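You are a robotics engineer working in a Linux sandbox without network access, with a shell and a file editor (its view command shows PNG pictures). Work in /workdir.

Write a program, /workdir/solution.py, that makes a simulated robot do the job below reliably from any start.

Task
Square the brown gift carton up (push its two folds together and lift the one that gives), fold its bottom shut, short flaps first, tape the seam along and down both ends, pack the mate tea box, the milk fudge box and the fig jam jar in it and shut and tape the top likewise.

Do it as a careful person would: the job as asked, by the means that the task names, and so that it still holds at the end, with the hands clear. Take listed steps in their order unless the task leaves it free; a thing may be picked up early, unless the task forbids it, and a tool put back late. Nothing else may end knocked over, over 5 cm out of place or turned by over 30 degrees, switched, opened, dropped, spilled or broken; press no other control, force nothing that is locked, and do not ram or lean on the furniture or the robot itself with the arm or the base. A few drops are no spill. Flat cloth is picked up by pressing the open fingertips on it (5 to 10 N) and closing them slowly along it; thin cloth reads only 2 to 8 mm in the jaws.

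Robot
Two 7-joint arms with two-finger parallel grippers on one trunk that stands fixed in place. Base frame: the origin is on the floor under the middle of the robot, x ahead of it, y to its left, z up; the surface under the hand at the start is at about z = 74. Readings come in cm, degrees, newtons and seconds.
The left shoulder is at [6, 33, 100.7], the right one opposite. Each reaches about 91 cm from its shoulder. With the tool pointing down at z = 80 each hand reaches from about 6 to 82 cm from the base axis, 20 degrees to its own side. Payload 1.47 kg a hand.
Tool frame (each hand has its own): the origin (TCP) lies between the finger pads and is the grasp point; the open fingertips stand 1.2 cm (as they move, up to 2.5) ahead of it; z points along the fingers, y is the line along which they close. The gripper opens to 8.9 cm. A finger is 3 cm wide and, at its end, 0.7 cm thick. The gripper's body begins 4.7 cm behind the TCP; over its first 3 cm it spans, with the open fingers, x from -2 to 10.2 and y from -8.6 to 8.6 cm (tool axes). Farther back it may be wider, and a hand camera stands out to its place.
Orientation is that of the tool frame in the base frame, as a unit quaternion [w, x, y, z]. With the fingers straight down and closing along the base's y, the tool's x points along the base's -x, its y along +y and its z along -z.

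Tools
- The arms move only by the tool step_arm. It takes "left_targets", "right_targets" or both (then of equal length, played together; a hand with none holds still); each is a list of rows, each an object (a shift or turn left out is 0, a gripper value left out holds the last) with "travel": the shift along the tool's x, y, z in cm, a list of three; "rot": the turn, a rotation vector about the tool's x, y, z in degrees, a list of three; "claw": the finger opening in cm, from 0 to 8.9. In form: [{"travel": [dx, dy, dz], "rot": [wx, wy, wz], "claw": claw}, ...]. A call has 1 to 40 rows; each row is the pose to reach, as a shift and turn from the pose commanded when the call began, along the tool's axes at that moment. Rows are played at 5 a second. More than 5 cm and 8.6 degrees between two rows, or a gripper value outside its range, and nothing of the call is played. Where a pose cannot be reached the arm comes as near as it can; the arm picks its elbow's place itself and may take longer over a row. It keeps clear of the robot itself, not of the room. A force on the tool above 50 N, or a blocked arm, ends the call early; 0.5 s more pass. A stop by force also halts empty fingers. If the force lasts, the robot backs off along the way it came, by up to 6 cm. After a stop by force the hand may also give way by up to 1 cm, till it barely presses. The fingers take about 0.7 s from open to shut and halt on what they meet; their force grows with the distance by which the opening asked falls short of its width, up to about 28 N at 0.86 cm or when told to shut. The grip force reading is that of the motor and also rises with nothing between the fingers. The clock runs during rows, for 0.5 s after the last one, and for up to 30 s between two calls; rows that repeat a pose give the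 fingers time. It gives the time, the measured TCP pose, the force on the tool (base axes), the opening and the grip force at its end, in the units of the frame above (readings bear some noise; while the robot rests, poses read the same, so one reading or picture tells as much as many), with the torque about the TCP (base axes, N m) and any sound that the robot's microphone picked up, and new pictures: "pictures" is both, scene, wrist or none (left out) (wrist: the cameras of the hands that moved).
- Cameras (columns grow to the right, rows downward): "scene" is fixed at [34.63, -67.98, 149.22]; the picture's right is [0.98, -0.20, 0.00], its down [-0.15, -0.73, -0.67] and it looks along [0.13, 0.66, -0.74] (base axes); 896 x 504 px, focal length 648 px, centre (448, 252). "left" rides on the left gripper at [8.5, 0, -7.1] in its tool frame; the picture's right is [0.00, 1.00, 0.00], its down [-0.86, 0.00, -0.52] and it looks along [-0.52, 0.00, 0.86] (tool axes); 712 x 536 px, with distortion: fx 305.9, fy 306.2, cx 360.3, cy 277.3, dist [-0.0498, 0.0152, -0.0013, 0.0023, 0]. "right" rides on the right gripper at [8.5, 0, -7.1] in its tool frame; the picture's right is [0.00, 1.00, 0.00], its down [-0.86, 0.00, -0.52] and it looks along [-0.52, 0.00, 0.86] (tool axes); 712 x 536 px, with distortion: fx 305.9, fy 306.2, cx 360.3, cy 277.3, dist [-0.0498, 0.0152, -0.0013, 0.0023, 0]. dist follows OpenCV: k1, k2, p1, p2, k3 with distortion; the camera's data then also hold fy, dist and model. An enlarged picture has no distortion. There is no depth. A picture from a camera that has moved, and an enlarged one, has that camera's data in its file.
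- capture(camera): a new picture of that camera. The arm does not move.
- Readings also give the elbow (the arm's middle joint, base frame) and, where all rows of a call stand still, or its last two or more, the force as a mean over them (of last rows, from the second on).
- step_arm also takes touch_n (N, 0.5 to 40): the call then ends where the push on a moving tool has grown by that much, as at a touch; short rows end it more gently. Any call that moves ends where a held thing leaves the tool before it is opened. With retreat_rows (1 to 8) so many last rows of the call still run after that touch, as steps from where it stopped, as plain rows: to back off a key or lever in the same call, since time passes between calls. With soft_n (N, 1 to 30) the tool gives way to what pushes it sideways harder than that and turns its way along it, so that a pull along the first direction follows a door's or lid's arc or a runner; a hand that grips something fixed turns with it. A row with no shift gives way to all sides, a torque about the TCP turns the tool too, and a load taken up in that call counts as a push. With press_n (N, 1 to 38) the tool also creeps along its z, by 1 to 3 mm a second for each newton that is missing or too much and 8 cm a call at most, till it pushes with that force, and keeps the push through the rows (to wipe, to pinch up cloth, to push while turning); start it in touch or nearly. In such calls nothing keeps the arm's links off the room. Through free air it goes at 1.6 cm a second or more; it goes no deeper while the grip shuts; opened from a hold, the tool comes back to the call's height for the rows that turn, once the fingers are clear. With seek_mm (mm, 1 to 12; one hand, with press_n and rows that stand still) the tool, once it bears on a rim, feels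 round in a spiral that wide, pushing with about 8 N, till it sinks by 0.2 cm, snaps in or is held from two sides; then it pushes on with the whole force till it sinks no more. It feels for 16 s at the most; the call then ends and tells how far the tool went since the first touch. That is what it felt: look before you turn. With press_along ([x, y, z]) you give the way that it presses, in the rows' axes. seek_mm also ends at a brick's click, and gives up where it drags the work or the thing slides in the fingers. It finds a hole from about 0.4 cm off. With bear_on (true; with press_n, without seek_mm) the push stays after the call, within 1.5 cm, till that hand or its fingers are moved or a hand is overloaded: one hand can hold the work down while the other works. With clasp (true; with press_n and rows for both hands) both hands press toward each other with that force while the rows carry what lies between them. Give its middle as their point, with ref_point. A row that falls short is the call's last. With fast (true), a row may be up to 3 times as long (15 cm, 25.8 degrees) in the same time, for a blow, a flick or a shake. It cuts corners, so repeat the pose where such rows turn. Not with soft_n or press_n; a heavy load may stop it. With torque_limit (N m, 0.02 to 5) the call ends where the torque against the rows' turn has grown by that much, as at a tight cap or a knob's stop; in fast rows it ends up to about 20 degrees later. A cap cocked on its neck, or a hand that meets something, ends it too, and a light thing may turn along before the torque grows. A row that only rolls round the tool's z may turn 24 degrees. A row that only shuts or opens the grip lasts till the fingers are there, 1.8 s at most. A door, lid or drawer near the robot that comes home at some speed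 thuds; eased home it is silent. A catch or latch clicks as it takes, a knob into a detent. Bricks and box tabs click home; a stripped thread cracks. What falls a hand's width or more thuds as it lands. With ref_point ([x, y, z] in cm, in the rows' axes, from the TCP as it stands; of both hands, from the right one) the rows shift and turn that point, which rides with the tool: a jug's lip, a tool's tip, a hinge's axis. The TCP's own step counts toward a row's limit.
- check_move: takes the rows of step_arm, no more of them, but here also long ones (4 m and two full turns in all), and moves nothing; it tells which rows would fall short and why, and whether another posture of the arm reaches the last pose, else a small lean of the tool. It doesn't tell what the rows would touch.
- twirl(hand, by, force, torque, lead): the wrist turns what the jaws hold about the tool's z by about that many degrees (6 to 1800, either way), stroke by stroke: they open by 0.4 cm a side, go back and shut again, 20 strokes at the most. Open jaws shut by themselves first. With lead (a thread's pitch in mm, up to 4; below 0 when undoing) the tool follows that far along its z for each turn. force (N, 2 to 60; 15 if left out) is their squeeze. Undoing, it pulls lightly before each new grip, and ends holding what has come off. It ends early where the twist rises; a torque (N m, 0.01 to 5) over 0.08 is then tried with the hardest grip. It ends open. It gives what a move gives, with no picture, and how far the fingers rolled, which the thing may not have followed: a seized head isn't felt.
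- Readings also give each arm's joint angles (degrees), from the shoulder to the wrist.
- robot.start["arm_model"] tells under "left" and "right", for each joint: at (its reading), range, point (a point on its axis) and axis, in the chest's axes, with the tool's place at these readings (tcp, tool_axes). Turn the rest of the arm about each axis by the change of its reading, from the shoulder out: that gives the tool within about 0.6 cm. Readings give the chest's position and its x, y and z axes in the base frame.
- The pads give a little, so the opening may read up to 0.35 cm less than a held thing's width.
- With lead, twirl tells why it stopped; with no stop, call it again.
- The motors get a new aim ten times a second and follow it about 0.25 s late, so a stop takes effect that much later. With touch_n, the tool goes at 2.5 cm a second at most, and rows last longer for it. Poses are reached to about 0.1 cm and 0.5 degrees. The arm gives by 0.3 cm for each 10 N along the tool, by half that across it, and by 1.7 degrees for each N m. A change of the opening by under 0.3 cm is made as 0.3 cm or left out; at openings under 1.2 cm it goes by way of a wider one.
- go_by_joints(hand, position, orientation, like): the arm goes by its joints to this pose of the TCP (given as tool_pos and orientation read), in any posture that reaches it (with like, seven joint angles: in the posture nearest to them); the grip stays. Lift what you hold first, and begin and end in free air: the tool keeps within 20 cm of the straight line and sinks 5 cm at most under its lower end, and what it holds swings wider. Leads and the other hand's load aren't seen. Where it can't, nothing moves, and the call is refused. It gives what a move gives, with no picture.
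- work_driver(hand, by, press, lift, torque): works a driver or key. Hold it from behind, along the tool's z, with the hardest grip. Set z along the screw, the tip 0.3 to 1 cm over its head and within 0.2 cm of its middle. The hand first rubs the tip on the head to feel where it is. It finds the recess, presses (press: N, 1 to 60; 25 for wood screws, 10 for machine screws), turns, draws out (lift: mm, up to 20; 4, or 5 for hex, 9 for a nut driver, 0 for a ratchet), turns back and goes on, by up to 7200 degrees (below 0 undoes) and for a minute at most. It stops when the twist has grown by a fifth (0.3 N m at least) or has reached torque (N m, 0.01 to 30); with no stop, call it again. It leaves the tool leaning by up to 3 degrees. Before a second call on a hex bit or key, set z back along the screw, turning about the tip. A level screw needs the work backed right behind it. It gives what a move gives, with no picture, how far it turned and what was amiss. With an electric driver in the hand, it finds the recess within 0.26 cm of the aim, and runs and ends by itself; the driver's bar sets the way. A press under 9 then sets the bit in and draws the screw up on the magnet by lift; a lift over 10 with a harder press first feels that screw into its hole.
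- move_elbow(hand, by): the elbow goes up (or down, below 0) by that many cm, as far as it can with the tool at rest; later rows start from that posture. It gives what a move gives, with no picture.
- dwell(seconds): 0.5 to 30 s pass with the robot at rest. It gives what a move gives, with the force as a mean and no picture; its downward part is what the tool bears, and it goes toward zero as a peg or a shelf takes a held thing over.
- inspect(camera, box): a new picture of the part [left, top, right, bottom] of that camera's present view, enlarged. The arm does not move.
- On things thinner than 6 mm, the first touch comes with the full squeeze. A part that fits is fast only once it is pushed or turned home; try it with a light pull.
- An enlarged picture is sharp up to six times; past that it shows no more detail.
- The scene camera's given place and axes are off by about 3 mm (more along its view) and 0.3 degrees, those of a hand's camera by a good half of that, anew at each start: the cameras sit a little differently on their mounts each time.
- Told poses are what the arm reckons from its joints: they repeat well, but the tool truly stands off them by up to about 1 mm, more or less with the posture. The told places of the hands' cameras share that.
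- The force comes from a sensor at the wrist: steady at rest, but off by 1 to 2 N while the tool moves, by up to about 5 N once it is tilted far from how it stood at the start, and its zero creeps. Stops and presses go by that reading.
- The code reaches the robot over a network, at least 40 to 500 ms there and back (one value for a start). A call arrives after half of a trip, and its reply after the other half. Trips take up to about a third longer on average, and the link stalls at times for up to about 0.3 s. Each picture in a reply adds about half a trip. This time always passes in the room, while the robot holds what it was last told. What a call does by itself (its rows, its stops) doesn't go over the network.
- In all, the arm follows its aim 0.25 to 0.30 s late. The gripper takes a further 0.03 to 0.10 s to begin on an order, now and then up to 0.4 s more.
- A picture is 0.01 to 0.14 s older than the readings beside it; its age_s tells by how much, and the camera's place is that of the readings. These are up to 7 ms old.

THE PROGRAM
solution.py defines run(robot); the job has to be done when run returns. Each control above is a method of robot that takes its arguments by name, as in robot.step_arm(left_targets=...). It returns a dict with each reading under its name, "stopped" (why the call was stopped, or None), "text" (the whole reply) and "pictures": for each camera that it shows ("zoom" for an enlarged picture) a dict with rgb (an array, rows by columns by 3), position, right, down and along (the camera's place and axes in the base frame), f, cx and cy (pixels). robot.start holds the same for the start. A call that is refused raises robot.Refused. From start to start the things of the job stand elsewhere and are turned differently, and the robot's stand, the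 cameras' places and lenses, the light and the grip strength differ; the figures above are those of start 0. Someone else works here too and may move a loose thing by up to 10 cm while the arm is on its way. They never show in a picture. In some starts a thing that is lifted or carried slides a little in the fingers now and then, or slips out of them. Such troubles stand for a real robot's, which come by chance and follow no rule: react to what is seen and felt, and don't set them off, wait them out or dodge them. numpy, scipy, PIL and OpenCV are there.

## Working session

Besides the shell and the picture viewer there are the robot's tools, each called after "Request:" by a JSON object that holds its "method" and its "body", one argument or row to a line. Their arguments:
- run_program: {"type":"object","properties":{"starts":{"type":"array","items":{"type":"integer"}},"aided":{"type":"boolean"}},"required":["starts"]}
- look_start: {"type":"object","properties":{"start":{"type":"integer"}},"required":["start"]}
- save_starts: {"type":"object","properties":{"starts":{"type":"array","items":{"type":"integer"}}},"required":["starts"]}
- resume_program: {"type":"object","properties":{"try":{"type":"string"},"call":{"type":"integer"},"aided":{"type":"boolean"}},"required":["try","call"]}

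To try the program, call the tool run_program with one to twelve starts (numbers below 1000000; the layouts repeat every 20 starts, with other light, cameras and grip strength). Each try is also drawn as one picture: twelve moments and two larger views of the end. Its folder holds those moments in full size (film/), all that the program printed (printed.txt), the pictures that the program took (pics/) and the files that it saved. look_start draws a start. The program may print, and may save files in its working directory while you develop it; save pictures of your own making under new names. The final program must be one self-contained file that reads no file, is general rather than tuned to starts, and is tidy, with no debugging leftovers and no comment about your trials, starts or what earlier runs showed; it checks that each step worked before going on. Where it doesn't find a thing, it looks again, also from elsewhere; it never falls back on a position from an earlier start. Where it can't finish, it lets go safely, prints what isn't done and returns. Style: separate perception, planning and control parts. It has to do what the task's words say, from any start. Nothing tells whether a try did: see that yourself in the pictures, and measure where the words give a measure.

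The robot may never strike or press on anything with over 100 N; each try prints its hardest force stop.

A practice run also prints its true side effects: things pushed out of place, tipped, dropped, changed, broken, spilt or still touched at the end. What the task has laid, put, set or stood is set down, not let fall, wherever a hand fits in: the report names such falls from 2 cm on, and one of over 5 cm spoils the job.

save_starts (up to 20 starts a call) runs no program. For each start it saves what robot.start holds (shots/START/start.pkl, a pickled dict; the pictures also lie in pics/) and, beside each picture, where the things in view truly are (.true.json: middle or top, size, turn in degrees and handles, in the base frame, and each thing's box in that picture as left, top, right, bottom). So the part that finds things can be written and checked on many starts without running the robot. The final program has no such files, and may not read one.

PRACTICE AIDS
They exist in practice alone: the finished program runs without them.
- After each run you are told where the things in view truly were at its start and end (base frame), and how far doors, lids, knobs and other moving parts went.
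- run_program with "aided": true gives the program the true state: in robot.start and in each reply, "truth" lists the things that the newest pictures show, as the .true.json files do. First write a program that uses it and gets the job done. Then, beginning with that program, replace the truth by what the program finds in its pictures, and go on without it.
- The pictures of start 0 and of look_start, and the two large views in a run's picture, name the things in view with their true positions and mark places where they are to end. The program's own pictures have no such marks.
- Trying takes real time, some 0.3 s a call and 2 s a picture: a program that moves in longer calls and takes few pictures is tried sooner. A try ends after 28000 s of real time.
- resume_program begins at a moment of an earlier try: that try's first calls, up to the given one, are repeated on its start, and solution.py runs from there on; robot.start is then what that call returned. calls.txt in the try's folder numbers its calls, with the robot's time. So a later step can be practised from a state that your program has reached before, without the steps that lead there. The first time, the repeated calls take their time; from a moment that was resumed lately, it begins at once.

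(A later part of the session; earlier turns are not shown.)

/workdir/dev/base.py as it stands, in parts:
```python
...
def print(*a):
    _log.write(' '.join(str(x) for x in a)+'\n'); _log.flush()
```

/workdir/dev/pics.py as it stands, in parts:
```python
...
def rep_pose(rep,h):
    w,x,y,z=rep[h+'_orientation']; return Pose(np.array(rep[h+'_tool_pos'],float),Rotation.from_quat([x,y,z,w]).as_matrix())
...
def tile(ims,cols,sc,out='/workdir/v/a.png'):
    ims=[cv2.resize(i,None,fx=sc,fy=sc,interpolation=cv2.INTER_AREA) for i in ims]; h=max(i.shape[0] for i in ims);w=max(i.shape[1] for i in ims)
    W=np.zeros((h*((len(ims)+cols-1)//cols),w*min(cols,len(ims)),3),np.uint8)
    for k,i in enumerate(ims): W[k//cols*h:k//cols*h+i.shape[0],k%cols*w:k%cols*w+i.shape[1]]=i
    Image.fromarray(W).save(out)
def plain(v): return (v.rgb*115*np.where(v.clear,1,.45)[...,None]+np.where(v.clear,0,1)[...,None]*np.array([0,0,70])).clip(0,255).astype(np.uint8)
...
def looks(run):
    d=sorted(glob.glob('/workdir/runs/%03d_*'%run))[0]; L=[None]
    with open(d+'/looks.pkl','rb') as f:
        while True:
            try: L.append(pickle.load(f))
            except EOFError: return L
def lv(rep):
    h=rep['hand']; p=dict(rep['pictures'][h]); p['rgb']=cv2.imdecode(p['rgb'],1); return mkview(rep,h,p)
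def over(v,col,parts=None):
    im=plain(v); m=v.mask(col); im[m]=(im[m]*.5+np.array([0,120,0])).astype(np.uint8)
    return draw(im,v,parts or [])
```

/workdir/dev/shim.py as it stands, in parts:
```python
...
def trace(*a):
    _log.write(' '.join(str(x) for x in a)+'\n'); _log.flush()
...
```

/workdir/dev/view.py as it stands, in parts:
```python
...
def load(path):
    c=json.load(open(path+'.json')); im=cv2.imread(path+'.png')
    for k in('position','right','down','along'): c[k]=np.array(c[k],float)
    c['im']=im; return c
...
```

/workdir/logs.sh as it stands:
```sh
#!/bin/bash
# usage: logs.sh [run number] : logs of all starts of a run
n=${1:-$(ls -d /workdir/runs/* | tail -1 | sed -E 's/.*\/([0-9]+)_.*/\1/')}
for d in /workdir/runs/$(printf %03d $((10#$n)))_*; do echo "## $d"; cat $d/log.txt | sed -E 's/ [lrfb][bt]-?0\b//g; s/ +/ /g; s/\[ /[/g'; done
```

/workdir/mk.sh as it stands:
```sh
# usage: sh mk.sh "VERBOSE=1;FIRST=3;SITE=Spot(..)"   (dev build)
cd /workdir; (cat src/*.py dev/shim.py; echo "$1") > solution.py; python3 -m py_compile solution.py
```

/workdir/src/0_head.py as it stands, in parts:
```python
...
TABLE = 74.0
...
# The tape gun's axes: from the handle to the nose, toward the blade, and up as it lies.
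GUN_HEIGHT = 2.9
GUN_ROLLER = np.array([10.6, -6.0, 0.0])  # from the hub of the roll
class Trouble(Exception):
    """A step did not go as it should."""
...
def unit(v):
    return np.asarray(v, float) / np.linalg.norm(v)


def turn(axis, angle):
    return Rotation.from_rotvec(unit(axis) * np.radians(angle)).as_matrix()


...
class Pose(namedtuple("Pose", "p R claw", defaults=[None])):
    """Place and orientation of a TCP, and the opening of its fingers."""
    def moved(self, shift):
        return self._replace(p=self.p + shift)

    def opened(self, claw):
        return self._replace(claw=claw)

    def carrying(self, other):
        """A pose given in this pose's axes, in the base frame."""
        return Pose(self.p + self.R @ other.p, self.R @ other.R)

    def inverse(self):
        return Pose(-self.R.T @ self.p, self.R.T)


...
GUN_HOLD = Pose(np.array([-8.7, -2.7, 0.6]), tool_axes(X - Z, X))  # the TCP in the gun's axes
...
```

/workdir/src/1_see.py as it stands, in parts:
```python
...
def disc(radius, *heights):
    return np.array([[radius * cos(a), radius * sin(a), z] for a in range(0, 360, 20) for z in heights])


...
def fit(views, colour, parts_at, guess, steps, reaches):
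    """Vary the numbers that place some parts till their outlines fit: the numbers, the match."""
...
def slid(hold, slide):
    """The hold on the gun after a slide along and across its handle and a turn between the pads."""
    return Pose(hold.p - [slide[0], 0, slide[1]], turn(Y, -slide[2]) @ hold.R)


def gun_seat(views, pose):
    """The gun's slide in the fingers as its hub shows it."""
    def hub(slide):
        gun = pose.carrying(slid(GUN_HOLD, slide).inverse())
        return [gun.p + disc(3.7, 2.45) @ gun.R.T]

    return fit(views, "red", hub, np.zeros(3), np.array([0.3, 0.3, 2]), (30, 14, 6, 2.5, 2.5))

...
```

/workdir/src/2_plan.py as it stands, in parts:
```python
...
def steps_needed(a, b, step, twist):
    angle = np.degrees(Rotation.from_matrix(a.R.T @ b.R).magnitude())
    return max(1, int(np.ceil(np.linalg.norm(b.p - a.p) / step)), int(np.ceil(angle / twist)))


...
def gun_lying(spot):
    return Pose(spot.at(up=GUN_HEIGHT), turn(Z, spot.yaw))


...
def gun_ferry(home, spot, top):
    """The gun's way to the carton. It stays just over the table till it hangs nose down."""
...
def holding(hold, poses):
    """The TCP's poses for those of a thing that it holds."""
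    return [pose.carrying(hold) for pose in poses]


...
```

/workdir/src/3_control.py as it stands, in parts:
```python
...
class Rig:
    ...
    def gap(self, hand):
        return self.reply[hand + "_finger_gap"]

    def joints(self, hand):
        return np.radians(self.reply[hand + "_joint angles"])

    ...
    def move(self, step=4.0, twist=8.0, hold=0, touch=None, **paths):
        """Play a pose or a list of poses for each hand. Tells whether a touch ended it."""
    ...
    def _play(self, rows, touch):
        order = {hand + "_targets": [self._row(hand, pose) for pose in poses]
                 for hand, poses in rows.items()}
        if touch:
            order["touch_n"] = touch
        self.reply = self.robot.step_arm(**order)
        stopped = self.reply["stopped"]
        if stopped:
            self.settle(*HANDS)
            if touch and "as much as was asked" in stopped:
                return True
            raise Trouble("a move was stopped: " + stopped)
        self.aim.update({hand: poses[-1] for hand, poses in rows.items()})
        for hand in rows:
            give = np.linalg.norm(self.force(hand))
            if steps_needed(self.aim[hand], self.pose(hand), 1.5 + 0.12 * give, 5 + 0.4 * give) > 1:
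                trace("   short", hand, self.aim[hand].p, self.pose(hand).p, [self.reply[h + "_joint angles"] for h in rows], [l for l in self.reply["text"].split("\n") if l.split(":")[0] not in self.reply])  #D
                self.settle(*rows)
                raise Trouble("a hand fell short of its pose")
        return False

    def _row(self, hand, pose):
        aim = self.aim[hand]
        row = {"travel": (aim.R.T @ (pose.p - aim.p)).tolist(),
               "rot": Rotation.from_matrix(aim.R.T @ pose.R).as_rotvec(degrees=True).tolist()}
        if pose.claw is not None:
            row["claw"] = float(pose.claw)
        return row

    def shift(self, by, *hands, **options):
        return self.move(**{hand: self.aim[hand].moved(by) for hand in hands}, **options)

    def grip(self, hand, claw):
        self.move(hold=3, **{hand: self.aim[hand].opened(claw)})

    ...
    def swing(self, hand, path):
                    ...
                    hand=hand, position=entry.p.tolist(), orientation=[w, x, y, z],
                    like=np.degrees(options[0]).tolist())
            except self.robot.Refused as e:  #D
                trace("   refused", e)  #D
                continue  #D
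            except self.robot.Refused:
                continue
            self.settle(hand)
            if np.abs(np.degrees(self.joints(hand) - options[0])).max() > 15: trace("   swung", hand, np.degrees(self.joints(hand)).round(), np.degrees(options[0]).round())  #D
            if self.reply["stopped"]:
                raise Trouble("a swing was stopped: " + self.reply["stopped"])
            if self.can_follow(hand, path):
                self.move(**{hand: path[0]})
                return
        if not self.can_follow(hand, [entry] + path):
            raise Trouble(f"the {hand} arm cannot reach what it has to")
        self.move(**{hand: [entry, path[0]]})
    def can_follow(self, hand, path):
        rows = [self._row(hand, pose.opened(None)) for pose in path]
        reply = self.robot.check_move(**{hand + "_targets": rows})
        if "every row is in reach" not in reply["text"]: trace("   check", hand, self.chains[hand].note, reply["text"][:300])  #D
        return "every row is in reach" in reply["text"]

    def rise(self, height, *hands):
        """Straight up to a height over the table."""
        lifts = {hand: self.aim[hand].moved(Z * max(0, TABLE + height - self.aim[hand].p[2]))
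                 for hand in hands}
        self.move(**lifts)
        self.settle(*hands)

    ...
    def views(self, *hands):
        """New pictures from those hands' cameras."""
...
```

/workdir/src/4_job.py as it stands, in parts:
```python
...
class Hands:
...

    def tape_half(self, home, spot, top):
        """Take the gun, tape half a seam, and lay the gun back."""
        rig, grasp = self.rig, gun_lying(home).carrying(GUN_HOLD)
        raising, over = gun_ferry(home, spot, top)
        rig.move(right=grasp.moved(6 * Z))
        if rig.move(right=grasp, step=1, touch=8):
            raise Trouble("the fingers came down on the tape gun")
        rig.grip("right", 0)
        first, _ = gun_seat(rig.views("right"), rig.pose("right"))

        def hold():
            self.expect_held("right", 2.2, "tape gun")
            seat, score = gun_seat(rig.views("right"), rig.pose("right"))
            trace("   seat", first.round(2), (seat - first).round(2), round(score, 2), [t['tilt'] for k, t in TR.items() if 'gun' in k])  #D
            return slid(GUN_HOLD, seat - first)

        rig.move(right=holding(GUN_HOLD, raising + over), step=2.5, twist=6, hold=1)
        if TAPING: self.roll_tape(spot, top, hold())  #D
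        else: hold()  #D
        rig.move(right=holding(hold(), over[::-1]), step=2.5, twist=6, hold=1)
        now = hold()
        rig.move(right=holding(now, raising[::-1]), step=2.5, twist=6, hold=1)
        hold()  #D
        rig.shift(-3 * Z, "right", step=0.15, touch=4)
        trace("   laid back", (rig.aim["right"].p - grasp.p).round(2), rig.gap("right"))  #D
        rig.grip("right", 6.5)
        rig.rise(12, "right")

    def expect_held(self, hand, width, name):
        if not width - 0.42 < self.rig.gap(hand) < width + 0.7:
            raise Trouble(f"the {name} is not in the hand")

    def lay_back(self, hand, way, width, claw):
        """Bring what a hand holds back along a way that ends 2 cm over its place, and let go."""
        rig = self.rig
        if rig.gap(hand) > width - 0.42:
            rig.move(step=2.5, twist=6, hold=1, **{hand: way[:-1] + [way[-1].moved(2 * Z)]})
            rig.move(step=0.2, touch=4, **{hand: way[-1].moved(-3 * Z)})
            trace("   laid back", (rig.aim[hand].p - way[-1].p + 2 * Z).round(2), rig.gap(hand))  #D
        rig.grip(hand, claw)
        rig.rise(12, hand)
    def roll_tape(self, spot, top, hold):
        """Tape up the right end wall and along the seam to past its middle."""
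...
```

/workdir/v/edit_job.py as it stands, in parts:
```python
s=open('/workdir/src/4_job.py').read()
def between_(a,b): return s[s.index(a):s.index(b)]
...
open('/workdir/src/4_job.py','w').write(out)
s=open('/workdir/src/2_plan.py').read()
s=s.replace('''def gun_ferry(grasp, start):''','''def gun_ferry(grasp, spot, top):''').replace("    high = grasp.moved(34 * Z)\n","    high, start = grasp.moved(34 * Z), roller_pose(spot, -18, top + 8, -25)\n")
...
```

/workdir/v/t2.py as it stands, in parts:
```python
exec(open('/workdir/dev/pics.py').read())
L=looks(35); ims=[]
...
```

```bash
cd /workdir
python3 - <<'E'
def sub(f,a,b,n=1):
    s=open(f).read(); assert s.count(a)>=1,(f,a); open(f,'w').write(s.replace(a,b) if n==0 else s.replace(a,b,n))
H='/workdir/src/0_head.py';S='/workdir/src/1_see.py';P='/workdir/src/2_plan.py';C='/workdir/src/3_control.py';J='/workdir/src/4_job.py'
sub(C,'''        order = {hand + "_targets": [self._row(hand, pose) for pose in poses]
                 for hand, poses in rows.items()}
''','''        order = {hand + "_targets": self._rows(hand, poses) for hand, poses in rows.items()}
''')
s=open(C).read()
a=s.index('    def _row(self'); b=s.index('    def shift(')
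s=s[:a]+'''    def _rows(self, hand, poses):
        """Poses as rows from the commanded one, with turns that run on past half a turn."""
        aim, rows, last = self.aim[hand], [], np.zeros(3)
        for pose in poses:
            rot = Rotation.from_matrix(aim.R.T @ pose.R).as_rotvec(degrees=True)
            if np.linalg.norm(rot - last) > 180 and np.linalg.norm(rot) > 20:
                rot = rot - 360 * unit(rot)
            rows.append({"travel": (aim.R.T @ (pose.p - aim.p)).tolist(), "rot": rot.tolist()})
            if pose.claw is not None:
                rows[-1]["claw"] = float(pose.claw)
            last = rot
        return rows

'''+s[b:]
s=s.replace('''        rows = [self._row(hand, pose.opened(None)) for pose in path]
''','''        rows = self._rows(hand, [pose.opened(None) for pose in path])
''')
s=s.replace('self.chains[hand].note, reply["text"][:300])','reply["text"][:300])')
s=s.replace('''            if np.abs(np.degrees(self.joints(hand) - options[0])).max() > 15: trace(''','''            if VERBOSE and np.abs(np.degrees(self.joints(hand) - options[0])).max() > 15: trace(''')
open(C,'w').write(s)
sub(S,'''    return Pose(hold.p - [slide[0], 0, slide[1]], turn(Y, -slide[2]) @ hold.R)''','''    return Pose(hold.p - [slide[0], 0, slide[1]], turn(Y, -slide[2]) @ hold.R)''')
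sub(S,'''        return [gun.p + disc(3.7, 2.45) @ gun.R.T]

    return fit(views, "red", hub, np.zeros(3), np.array([0.3, 0.3, 2]), (30, 14, 6, 2.5, 2.5))''','''        return [gun.p + (disc(3.7, 2.45) + slide[3] * Y) @ gun.R.T]

    return fit(views, "red", hub, np.zeros(4), np.array([0.3, 0.3, 2, 0.1]), (30, 14, 6, 3, 3))''')
E
cat > /tmp/a.py <<'E'
exec(open('/workdir/dev/pics.py').read())
import pickle
def looks2(run,st):
    L=[None]
    with open('/workdir/runs/%03d_start%d/looks.pkl'%(run,st),'rb') as f:
        while True:
            try: L.append(pickle.load(f))
            except EOFError: return L
L=looks2(38,10); ims=[]
for n in (5,6,8,9,12,13,16):
    v=lv(L[n]); po=rep_pose(L[n],'right'); x,sc=gun_seat([v],po); print(n,x,round(sc,2))
    g=po.carrying(slid(GUN_HOLD,x).inverse())
    if n in(5,6,16): ims.append(over(v,'red',[g.p+(disc(3.7,2.45)+x[3]*Y)@g.R.T])[:330,100:540])
L=looks2(38,3)
for n in (13,14,15): ims.append(plain(lv(L[n]))[:480])
tile(ims,3,0.6)
E
python3 /tmp/a.py
```

```text
5 [ 0.14  0.04 -0.64  0.  ] 0.88
6 [ 0.17  0.16 -0.15  0.14] 0.86
8 [ 0.25  0.17 -0.15  0.15] 0.85
9 [ 0.16  0.06 -0.52 -0.03] 0.88
12 [-0.12  0.03 -0.45 -0.01] 0.88
13 [-0.08  0.07  0.17  0.06] 0.87
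16 [-0.03  0.07  2.41  0.06] 0.88
```

View /workdir/v/a.png

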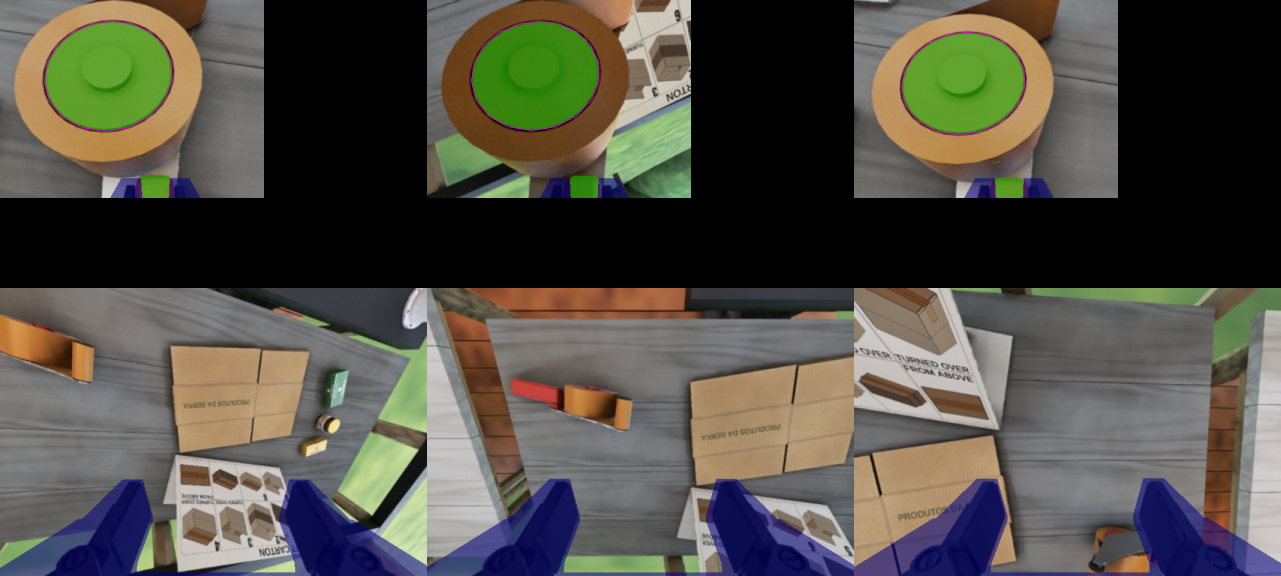

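```bash
cd /workdir && python3 - <<'E'
J='/workdir/src/4_job.py'
s=open(J).read()
a=s.index('    def tape_half'); b=s.index('    def expect_held')
s=s[:a]+'''    def tape_half(self, home, spot, top):
        """Take the gun, tape half a seam, and lay the gun back."""
        rig, grasp = self.rig, gun_lying(home).carrying(GUN_HOLD)
        raising, over = gun_ferry(home, spot, top)
        rig.move(right=grasp.moved(6 * Z))
        if rig.move(right=grasp, step=1, touch=8):
            raise Trouble("the fingers came down on the tape gun")
        rig.grip("right", 0)
        first, _ = gun_seat(rig.views("right"), rig.pose("right"))

        def hold():
            self.expect_held("right", GUN_WIDTH, "tape gun")
            seat, score = gun_seat(rig.views("right"), rig.pose("right"))
            trace("   seat", (seat - first)[:3].round(1), round(score, 2))  #D
            return slid(GUN_HOLD, seat - first)

        def lead(way, hold):
            rig.move(right=holding(hold, way), step=2.5, twist=6, hold=1)

        try:
            self.expect_held("right", GUN_WIDTH, "tape gun")
            lead(raising + over, GUN_HOLD)
            self.roll_tape(spot, top, hold())
        finally:
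            try:
                if rig.aim["right"].p[2] > TABLE + top + 5 and self.held("right", GUN_WIDTH):
                    rig.shift(2 * Z - 2 * Y, "right")
                    lead(over[::-1], hold())
                    lead(raising[-1:], hold())
                if self.held("right", GUN_WIDTH):
                    turned = np.argmin([steps_needed(pose, rig.aim["right"], 99, 1)
                                        for pose in holding(GUN_HOLD, raising)])
                    lead(raising[turned::-1], hold())
                    rig.shift(-4 * Z, "right", step=0.15, touch=4)
                    trace("   laid back", (rig.aim["right"].p - grasp.p).round(2), rig.gap("right"))  #D
            finally:
                rig.grip("right", 6.5)
                rig.rise(12, "right")

    def held(self, hand, width):
        return width - 0.42 < self.rig.gap(hand) < width + 0.7

'''+s[b:]
s=s.replace('''        if not width - 0.42 < self.rig.gap(hand) < width + 0.7:
''','''        if not self.held(hand, width):
''')
open(J,'w').write(s)
H='/workdir/src/0_head.py'
s=open(H).read(); s=s.replace('GUN_HEIGHT = 2.9','GUN_HEIGHT, GUN_WIDTH = 2.9, 2.2  # of its handle'); open(H,'w').write(s)
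E
sh mk.sh "VERBOSE=0"
```

```text
(no output)
```

Request:
{"method": "run_program", "body": {
  "starts": [1,10,14,19],
  "aided": true
}}

```text
start 1: the program ran to its end; ended at 233 s after 154 calls; force stops 0; side effects: none; picture: runs/039_start1/film.png
truly, at the start (base frame, cm): brown gift carton middle [54.4, -16.8, 74.2], turned -72.0 degrees; mate tea box middle [60.3, 11.2, 76.0], turned 132.0 degrees; brown gift carton inside top [50.1, -18.2, 82.8], turned -72.0 degrees; milk fudge box middle [46.7, 13.6, 75.5], turned -18.0 degrees; fig jam jar middle [70.1, -3.4, 77.0], turned -109.0 degrees; brown gift carton back bottom flap middle [50.6, -35.9, 75.2], turned to 0.0 degrees (shut 90.0, open 0.0); brown gift carton back wall middle [59.6, -33.0, 75.2], turned to 178.0 degrees (shut 90.0, open 0.0); brown gift carton right bottom flap middle [52.1, -39.1, 74.5], turned to -0.0 degrees (shut 90.0, open 0.0); brown gift carton right wall middle [60.6, -36.4, 74.5], turned to 2.0 degrees (shut 90.0, open 0.0); brown gift carton back top flap middle [68.5, -30.1, 75.2], turned to 0.0 degrees (shut 90.0, open 0.0); brown gift carton right top flap middle [69.2, -33.6, 74.5], turned to -0.0 degrees (shut 90.0, open 0.0); brown gift carton front bottom flap middle [45.4, -19.7, 74.2], turned to 0.0 degrees (shut 90.0, open 0.0); brown gift carton left wall middle [53.3, -13.5, 74.9], turned to 2.0 degrees (shut 90.0, open 0.0); brown gift carton left bottom flap middle [44.7, -16.2, 74.9], turned to 0.0 degrees (shut 90.0, open 0.0); brown gift carton left top flap middle [61.8, -10.7, 74.9], turned to 0.0 degrees (shut 90.0, open 0.0); brown gift carton front top flap middle [63.3, -13.9, 74.2], turned to 0.0 degrees (shut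 90.0, open 0.0)
truly, at the end (base frame, cm): brown gift carton middle [58.1, -27.8, 74.2], turned -72.0 degrees; mate tea box middle [60.3, 11.2, 76.0], turned 132.0 degrees; milk fudge box middle [46.7, 13.6, 75.5], turned -18.0 degrees; fig jam jar middle [70.1, -3.4, 77.0], turned -109.0 degrees; brown gift carton back bottom flap middle [49.5, -31.7, 91.5], turned to -0.0 degrees (shut 90.0, open 0.0); brown gift carton back wall middle [58.4, -28.8, 91.5], turned to 93.4 degrees (shut 90.0, open 0.0); brown gift carton right bottom flap middle [53.6, -42.7, 82.8], turned to -0.0 degrees (shut 90.0, open 0.0); brown gift carton right wall middle [62.1, -39.9, 82.8], turned to 86.6 degrees (shut 90.0, open 0.0); brown gift carton back top flap middle [67.3, -25.8, 91.5], turned to -0.0 degrees (shut 90.0, open 0.0); brown gift carton left wall middle [54.5, -16.7, 82.9], turned to 86.6 degrees (shut 90.0, open 0.0); brown gift carton left bottom flap middle [45.9, -19.6, 82.9], turned to -0.0 degrees (shut 90.0, open 0.0); brown gift carton left top flap middle [63.0, -13.9, 82.9], turned to -0.0 degrees (shut 90.0, open 0.0); brown gift carton right top flap middle [70.6, -37.0, 82.8], turned to -0.0 degrees (shut 90.0, open 0.0)
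truly, parts that move: brown gift carton back bottom flap turns from 90 (shut) to 0 (open) degrees: 0 at the start, 0 to 0 on the way, -0 at the end; brown gift carton back wall turns from 90 (shut) to 0 (open) degrees: 178 at the start, 48 to 178 on the way, 93.4 at the end; brown gift carton right bottom flap turns from 90 (shut) to 0 (open) degrees: -0 at the start, -0 to -0 on the way, -0 at the end; brown gift carton right wall turns from 90 (shut) to 0 (open) degrees: 2 at the start, 2 to 132 on the way, 86.6 at the end; brown gift carton back top flap turns from 90 (shut) to 0 (open) degrees: 0 at the start, 0 to 0 on the way, -0 at the end; brown gift carton right top flap turns from 90 (shut) to 0 (open) degrees: -0 at the start, -0 to -0 on the way, -0 at the end; brown gift carton front bottom flap turns from 90 (shut) to 0 (open) degrees: 0 at the start, 0 to 0.1 on the way, 0.1 at the end; brown gift carton left wall turns from 90 (shut) to 0 (open) degrees: 2 at the start, 2 to 132 on the way, 86.6 at the end
Trying to stand it bottom up: the right arm cannot reach what it has to
Trying to stand it bottom up: the right arm cannot reach what it has to
Trying to stand it bottom up: the right arm cannot reach what it has to
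Trying to stand it bottom up: the right arm cannot reach what it has to
Trying to stand it bottom up: the right arm cannot reach what it has to
Not done: stand it bottom up; shut the bottom and tape one half; turn the carton round for the bottom's other half; tape the bottom's other half; lay it on its side; set it upright; pack the tea box; pack the fudge box; pack the jam jar; shut the top and tape one half; turn the carton round for the top's other half; tape the top's other half

start 10: the program ran to its end; ended at 1305 s after 720 calls; force stops 0; side effects: none; picture: runs/039_start10/film.png
truly, at the start (base frame, cm): brown gift carton middle [33.4, -11.5, 74.2], turned -92.0 degrees; mate tea box middle [37.0, 13.2, 76.0], turned 146.0 degrees; brown gift carton inside top [28.9, -11.4, 82.8], turned -92.0 degrees; milk fudge box middle [50.6, 14.7, 75.5], turned 85.0 degrees; fig jam jar middle [25.1, 9.2, 77.0], turned -97.0 degrees; brown gift carton back top flap middle [42.0, -28.9, 75.2], turned to 0.0 degrees (shut 90.0, open 0.0); brown gift carton front top flap middle [42.7, -11.9, 74.2], turned to 0.0 degrees (shut 90.0, open 0.0); brown gift carton left top flap middle [42.5, -8.4, 74.9], turned to 0.0 degrees (shut 90.0, open 0.0); leaflet middle [66.1, -16.9, 87.3], turned -84.0 degrees; brown gift carton back wall middle [32.7, -28.5, 75.2], turned to 178.0 degrees (shut 90.0, open 0.0); brown gift carton left wall middle [33.5, -8.0, 74.9], turned to 2.0 degrees (shut 90.0, open 0.0); brown gift carton right top flap middle [41.5, -32.4, 74.5], turned to -0.0 degrees (shut 90.0, open 0.0); brown gift carton right wall middle [32.5, -32.0, 74.5], turned to 2.0 degrees (shut 90.0, open 0.0); brown gift carton back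 bottom flap middle [23.3, -28.1, 75.2], turned to 0.0 degrees (shut 90.0, open 0.0); brown gift carton front bottom flap middle [24.0, -11.2, 74.2], turned to 0.0 degrees (shut 90.0, open 0.0); brown gift carton left bottom flap middle [24.5, -7.7, 74.9], turned to 0.0 degrees (shut 90.0, open 0.0)
truly, at the end (base frame, cm): brown gift carton middle [35.5, -24.1, 79.2], turned 144.0 degrees; brown gift carton right top flap middle [34.2, -12.3, 83.9], turned to 90.0 degrees (shut 90.0, open 0.0); brown gift carton front top flap middle [38.1, -20.6, 84.3], turned to 90.2 degrees (shut 90.0, open 0.0); brown gift carton back top flap middle [43.0, -13.4, 84.3], turned to 90.2 degrees (shut 90.0, open 0.0); brown gift carton left top flap middle [46.8, -21.7, 83.9], turned to 90.0 degrees (shut 90.0, open 0.0); red tape gun middle [43.2, -54.5, 76.9], turned 10.0 degrees; brown gift carton right wall middle [30.7, -9.8, 79.2], turned to 88.9 degrees (shut 90.0, open 0.0); brown gift carton back wall middle [45.5, -9.9, 79.2], turned to 91.1 degrees (shut 90.0, open 0.0); brown gift carton left wall middle [50.4, -24.1, 79.2], turned to 88.9 degrees (shut 90.0, open 0.0)
truly, parts that move: brown gift carton back top flap turns from 90 (shut) to 0 (open) degrees: 0 at the start, -0.1 to 90.3 on the way, 90.2 at the end; brown gift carton front top flap turns from 90 (shut) to 0 (open) degrees: 0 at the start, -1.3 to 90.3 on the way, 90.2 at the end; brown gift carton left top flap turns from 90 (shut) to 0 (open) degrees: 0 at the start, 0 to 117.2 on the way, 90 at the end; brown gift carton back wall turns from 90 (shut) to 0 (open) degrees: 178 at the start, 48.5 to 178 on the way, 91.1 at the end; brown gift carton left wall turns from 90 (shut) to 0 (open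) degrees: 2 at the start, 2 to 131.5 on the way, 88.9 at the end; brown gift carton right top flap turns from 90 (shut) to 0 (open) degrees: -0 at the start, -0 to 113.8 on the way, 90 at the end; brown gift carton right wall turns from 90 (shut) to 0 (open) degrees: 2 at the start, 2 to 131.5 on the way, 88.9 at the end; brown gift carton back bottom flap turns from 90 (shut) to 0 (open) degrees: 0 at the start, -0.5 to 90.3 on the way, 90 at the end
Trying to pack the tea box: the fingers came down on the tea box
Trying to turn the carton round for the top's other half: a hand fell short of its pose
Trying to turn the carton round for the top's other half: a hand fell short of its pose
Trying to turn the carton round for the top's other half: a hand fell short of its pose
Trying to turn the carton round for the top's other half: a hand fell short of its pose
Trying to turn the carton round for the top's other half: a hand fell short of its pose
Not done: turn the carton round for the top's other half; tape the top's other half

start 14: the program ran to its end; ended at 1498 s after 840 calls; force stops 0; side effects: none; picture: runs/039_start14/film.png
truly, at the start (base frame, cm): brown gift carton middle [47.8, -5.2, 74.2], turned -84.0 degrees; mate tea box middle [52.4, 26.3, 76.0], turned 174.0 degrees; brown gift carton inside top [43.3, -5.6, 82.8], turned -84.0 degrees; milk fudge box middle [72.0, 14.3, 75.5], turned -52.0 degrees; fig jam jar middle [41.8, 14.2, 77.0], turned -138.0 degrees; brown gift carton back wall middle [49.4, -22.1, 75.2], turned to 178.0 degrees (shut 90.0, open 0.0); brown gift carton back bottom flap middle [40.1, -23.0, 75.2], turned to 0.0 degrees (shut 90.0, open 0.0); brown gift carton front bottom flap middle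 [38.4, -6.1, 74.2], turned to 0.0 degrees (shut 90.0, open 0.0); brown gift carton left wall middle [47.4, -1.7, 74.9], turned to 2.0 degrees (shut 90.0, open 0.0); brown gift carton left bottom flap middle [38.5, -2.6, 74.9], turned to 0.0 degrees (shut 90.0, open 0.0); brown gift carton right wall middle [49.8, -25.6, 74.5], turned to 2.0 degrees (shut 90.0, open 0.0); brown gift carton right bottom flap middle [40.8, -26.5, 74.5], turned to -0.0 degrees (shut 90.0, open 0.0); brown gift carton back top flap middle [58.8, -21.2, 75.2], turned to 0.0 degrees (shut 90.0, open 0.0); brown gift carton front top flap middle [57.1, -4.3, 74.2], turned to 0.0 degrees (shut 90.0, open 0.0); brown gift carton left top flap middle [56.4, -0.8, 74.9], turned to 0.0 degrees (shut 90.0, open 0.0); brown gift carton right top flap middle [58.7, -24.7, 74.5], turned to -0.0 degrees (shut 90.0, open 0.0)
truly, at the end (base frame, cm): brown gift carton middle [54.9, -15.1, 79.2], turned -91.0 degrees; brown gift carton right top flap middle [46.0, -23.0, 83.9], turned to 90.0 degrees (shut 90.0, open 0.0); brown gift carton left top flap middle [46.5, -7.2, 83.9], turned to 90.0 degrees (shut 90.0, open 0.0); red tape gun middle [45.4, -56.9, 78.9], turned 92.0 degrees; brown gift carton right wall middle [46.0, -27.3, 79.2], turned to 88.4 degrees (shut 90.0, open 0.0); brown gift carton left wall middle [46.5, -2.9, 79.2], turned to 88.4 degrees (shut 90.0, open 0.0); brown gift carton back top flap middle [41.9, -15.2, 84.3], turned to 90.3 degrees (shut 90.0, open 0.0); brown gift carton front top flap middle [50.6, -15.0, 84.3], turned to 90.3 degrees (shut 90.0, open 0.0)
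truly, parts that move: brown gift carton back wall turns from 90 (shut) to 0 (open) degrees: 178 at the start, 48.3 to 178 on the way, 91.6 at the end; brown gift carton back bottom flap turns from 90 (shut) to 0 (open) degrees: 0 at the start, -0.7 to 90.3 on the way, 90 at the end; brown gift carton front bottom flap turns from 90 (shut) to 0 (open) degrees: 0 at the start, 0 to 90.3 on the way, 90 at the end; brown gift carton left wall turns from 90 (shut) to 0 (open) degrees: 2 at the start, 2 to 131.7 on the way, 88.4 at the end; brown gift carton left bottom flap turns from 90 (shut) to 0 (open) degrees: 0 at the start, 0 to 118.3 on the way, 89.7 at the end; brown gift carton right wall turns from 90 (shut) to 0 (open) degrees: 2 at the start, 2 to 131.7 on the way, 88.4 at the end; brown gift carton right bottom flap turns from 90 (shut) to 0 (open) degrees: -0 at the start, -0 to 115.9 on the way, 89.7 at the end; brown gift carton back top flap turns from 90 (shut) to 0 (open) degrees: 0 at the start, 0 to 90.3 on the way, 90.3 at the end
Trying to shut the top and tape one half: a move was stopped: stopped in row 15 (right hand): the held thing left the tool; the commanded pose is now the measured one
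Trying to tape the top's other half: the tape gun is not found
Trying to tape the top's other half: the tape gun is not found
Trying to tape the top's other half: the tape gun is not found
Trying to tape the top's other half: the tape gun is not found
Trying to tape the top's other half: the tape gun is not found
Not done: tape the top's other half

start 19: the program ran to its end; ended at 404 s after 398 calls; force stops 0; side effects: none; picture: runs/039_start19/film.png
truly, at the start (base frame, cm): brown gift carton middle [37.7, -7.0, 74.2], turned -62.0 degrees; mate tea box middle [32.7, 18.9, 76.0], turned -116.0 degrees; brown gift carton inside top [33.7, -9.1, 82.8], turned -62.0 degrees; milk fudge box middle [55.8, 27.6, 75.5], turned 120.0 degrees; fig jam jar middle [35.0, 30.3, 77.0], turned 148.0 degrees; brown gift carton front top flap middle [46.0, -2.6, 74.2], turned to 0.0 degrees (shut 90.0, open 0.0); brown gift carton left top flap middle [44.0, 0.3, 74.9], turned to 0.0 degrees (shut 90.0, open 0.0); brown gift carton back top flap middle [53.9, -17.6, 75.2], turned to 0.0 degrees (shut 90.0, open 0.0); brown gift carton left wall middle [36.0, -3.9, 74.9], turned to 2.0 degrees (shut 90.0, open 0.0); brown gift carton back wall middle [45.6, -22.0, 75.2], turned to 178.0 degrees (shut 90.0, open 0.0); brown gift carton front bottom flap middle [29.4, -11.4, 74.2], turned to 0.0 degrees (shut 90.0, open 0.0); brown gift carton left bottom flap middle [28.1, -8.1, 74.9], turned to 0.0 degrees (shut 90.0, open 0.0); brown gift carton back bottom flap middle [37.4, -26.4, 75.2], turned to 0.0 degrees (shut 90.0, open 0.0); leaflet middle [73.2, -9.1, 87.3], turned -88.0 degrees
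truly, at the end (base frame, cm): brown gift carton middle [46.3, -13.3, 74.2], turned -91.0 degrees; mate tea box middle [32.7, 18.9, 76.0], turned -116.0 degrees; milk fudge box middle [55.8, 27.6, 75.5], turned 120.0 degrees; fig jam jar middle [35.0, 30.3, 77.0], turned 148.0 degrees; brown gift carton back wall middle [46.2, -15.3, 91.4], turned to 96.9 degrees (shut 90.0, open 0.0); brown gift carton back bottom flap middle [36.9, -15.2, 91.4], turned to 0.0 degrees (shut 90.0, open 0.0); brown gift carton left bottom flap middle [37.4, -2.0, 82.8], turned to -0.0 degrees (shut 90.0, open 0.0); brown gift carton left wall middle [46.4, -2.1, 82.8], turned to 83.1 degrees (shut 90.0, open 0.0); brown gift carton right wall middle [46.1, -26.5, 82.8], turned to 83.1 degrees (shut 90.0, open 0.0); brown gift carton right bottom flap middle [37.1, -26.4, 82.8], turned to -0.0 degrees (shut 90.0, open 0.0); brown gift carton back top flap middle [55.6, -15.4, 91.4], turned to 0.0 degrees (shut 90.0, open 0.0); brown gift carton left top flap middle [55.4, -2.2, 82.8], turned to -0.0 degrees (shut 90.0, open 0.0); brown gift carton right top flap middle [55.1, -26.6, 82.8], turned to -0.0 degrees (shut 90.0, open 0.0); red tape gun middle [42.9, -48.6, 76.9], turned 10.0 degrees
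truly, parts that move: brown gift carton front top flap turns from 90 (shut) to 0 (open) degrees: 0 at the start, 0 to 0 on the way, 0 at the end; brown gift carton left top flap turns from 90 (shut) to 0 (open) degrees: 0 at the start, 0 to 0 on the way, -0 at the end; brown gift carton back top flap turns from 90 (shut) to 0 (open) degrees: 0 at the start, 0 to 0 on the way, 0 at the end; brown gift carton left wall turns from 90 (shut) to 0 (open) degrees: 2 at the start, 2 to 132.1 on the way, 83.1 at the end; brown gift carton back wall turns from 90 (shut) to 0 (open) degrees: 178 at the start, 47.9 to 178 on the way, 96.9 at the end; brown gift carton front bottom flap turns from 90 (shut) to 0 (open) degrees: 0 at the start, 0 to 0.4 on the way, 0.4 at the end; brown gift carton left bottom flap turns from 90 (shut) to 0 (open) degrees: 0 at the start, 0 to 0 on the way, -0 at the end; brown gift carton back bottom flap turns from 90 (shut) to 0 (open) degrees: 0 at the start, 0 to 0 on the way, 0 at the end
Trying to stand it bottom up: the carton is not seen as it should be
Trying to shut the bottom and tape one half: the carton is not seen as it should be
Trying to shut the bottom and tape one half: the carton is not seen as it should be
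Trying to shut the bottom and tape one half: the carton is not seen as it should be
Trying to shut the bottom and tape one half: the carton is not seen as it should be
Trying to shut the bottom and tape one half: the left arm cannot reach what it has to
Not done: shut the bottom and tape one half; turn the carton round for the bottom's other half; tape the bottom's other half; lay it on its side; set it upright; pack the tea box; pack the fudge box; pack the jam jar; shut the top and tape one half; turn the carton round for the top's other half; tape the top's other half
```

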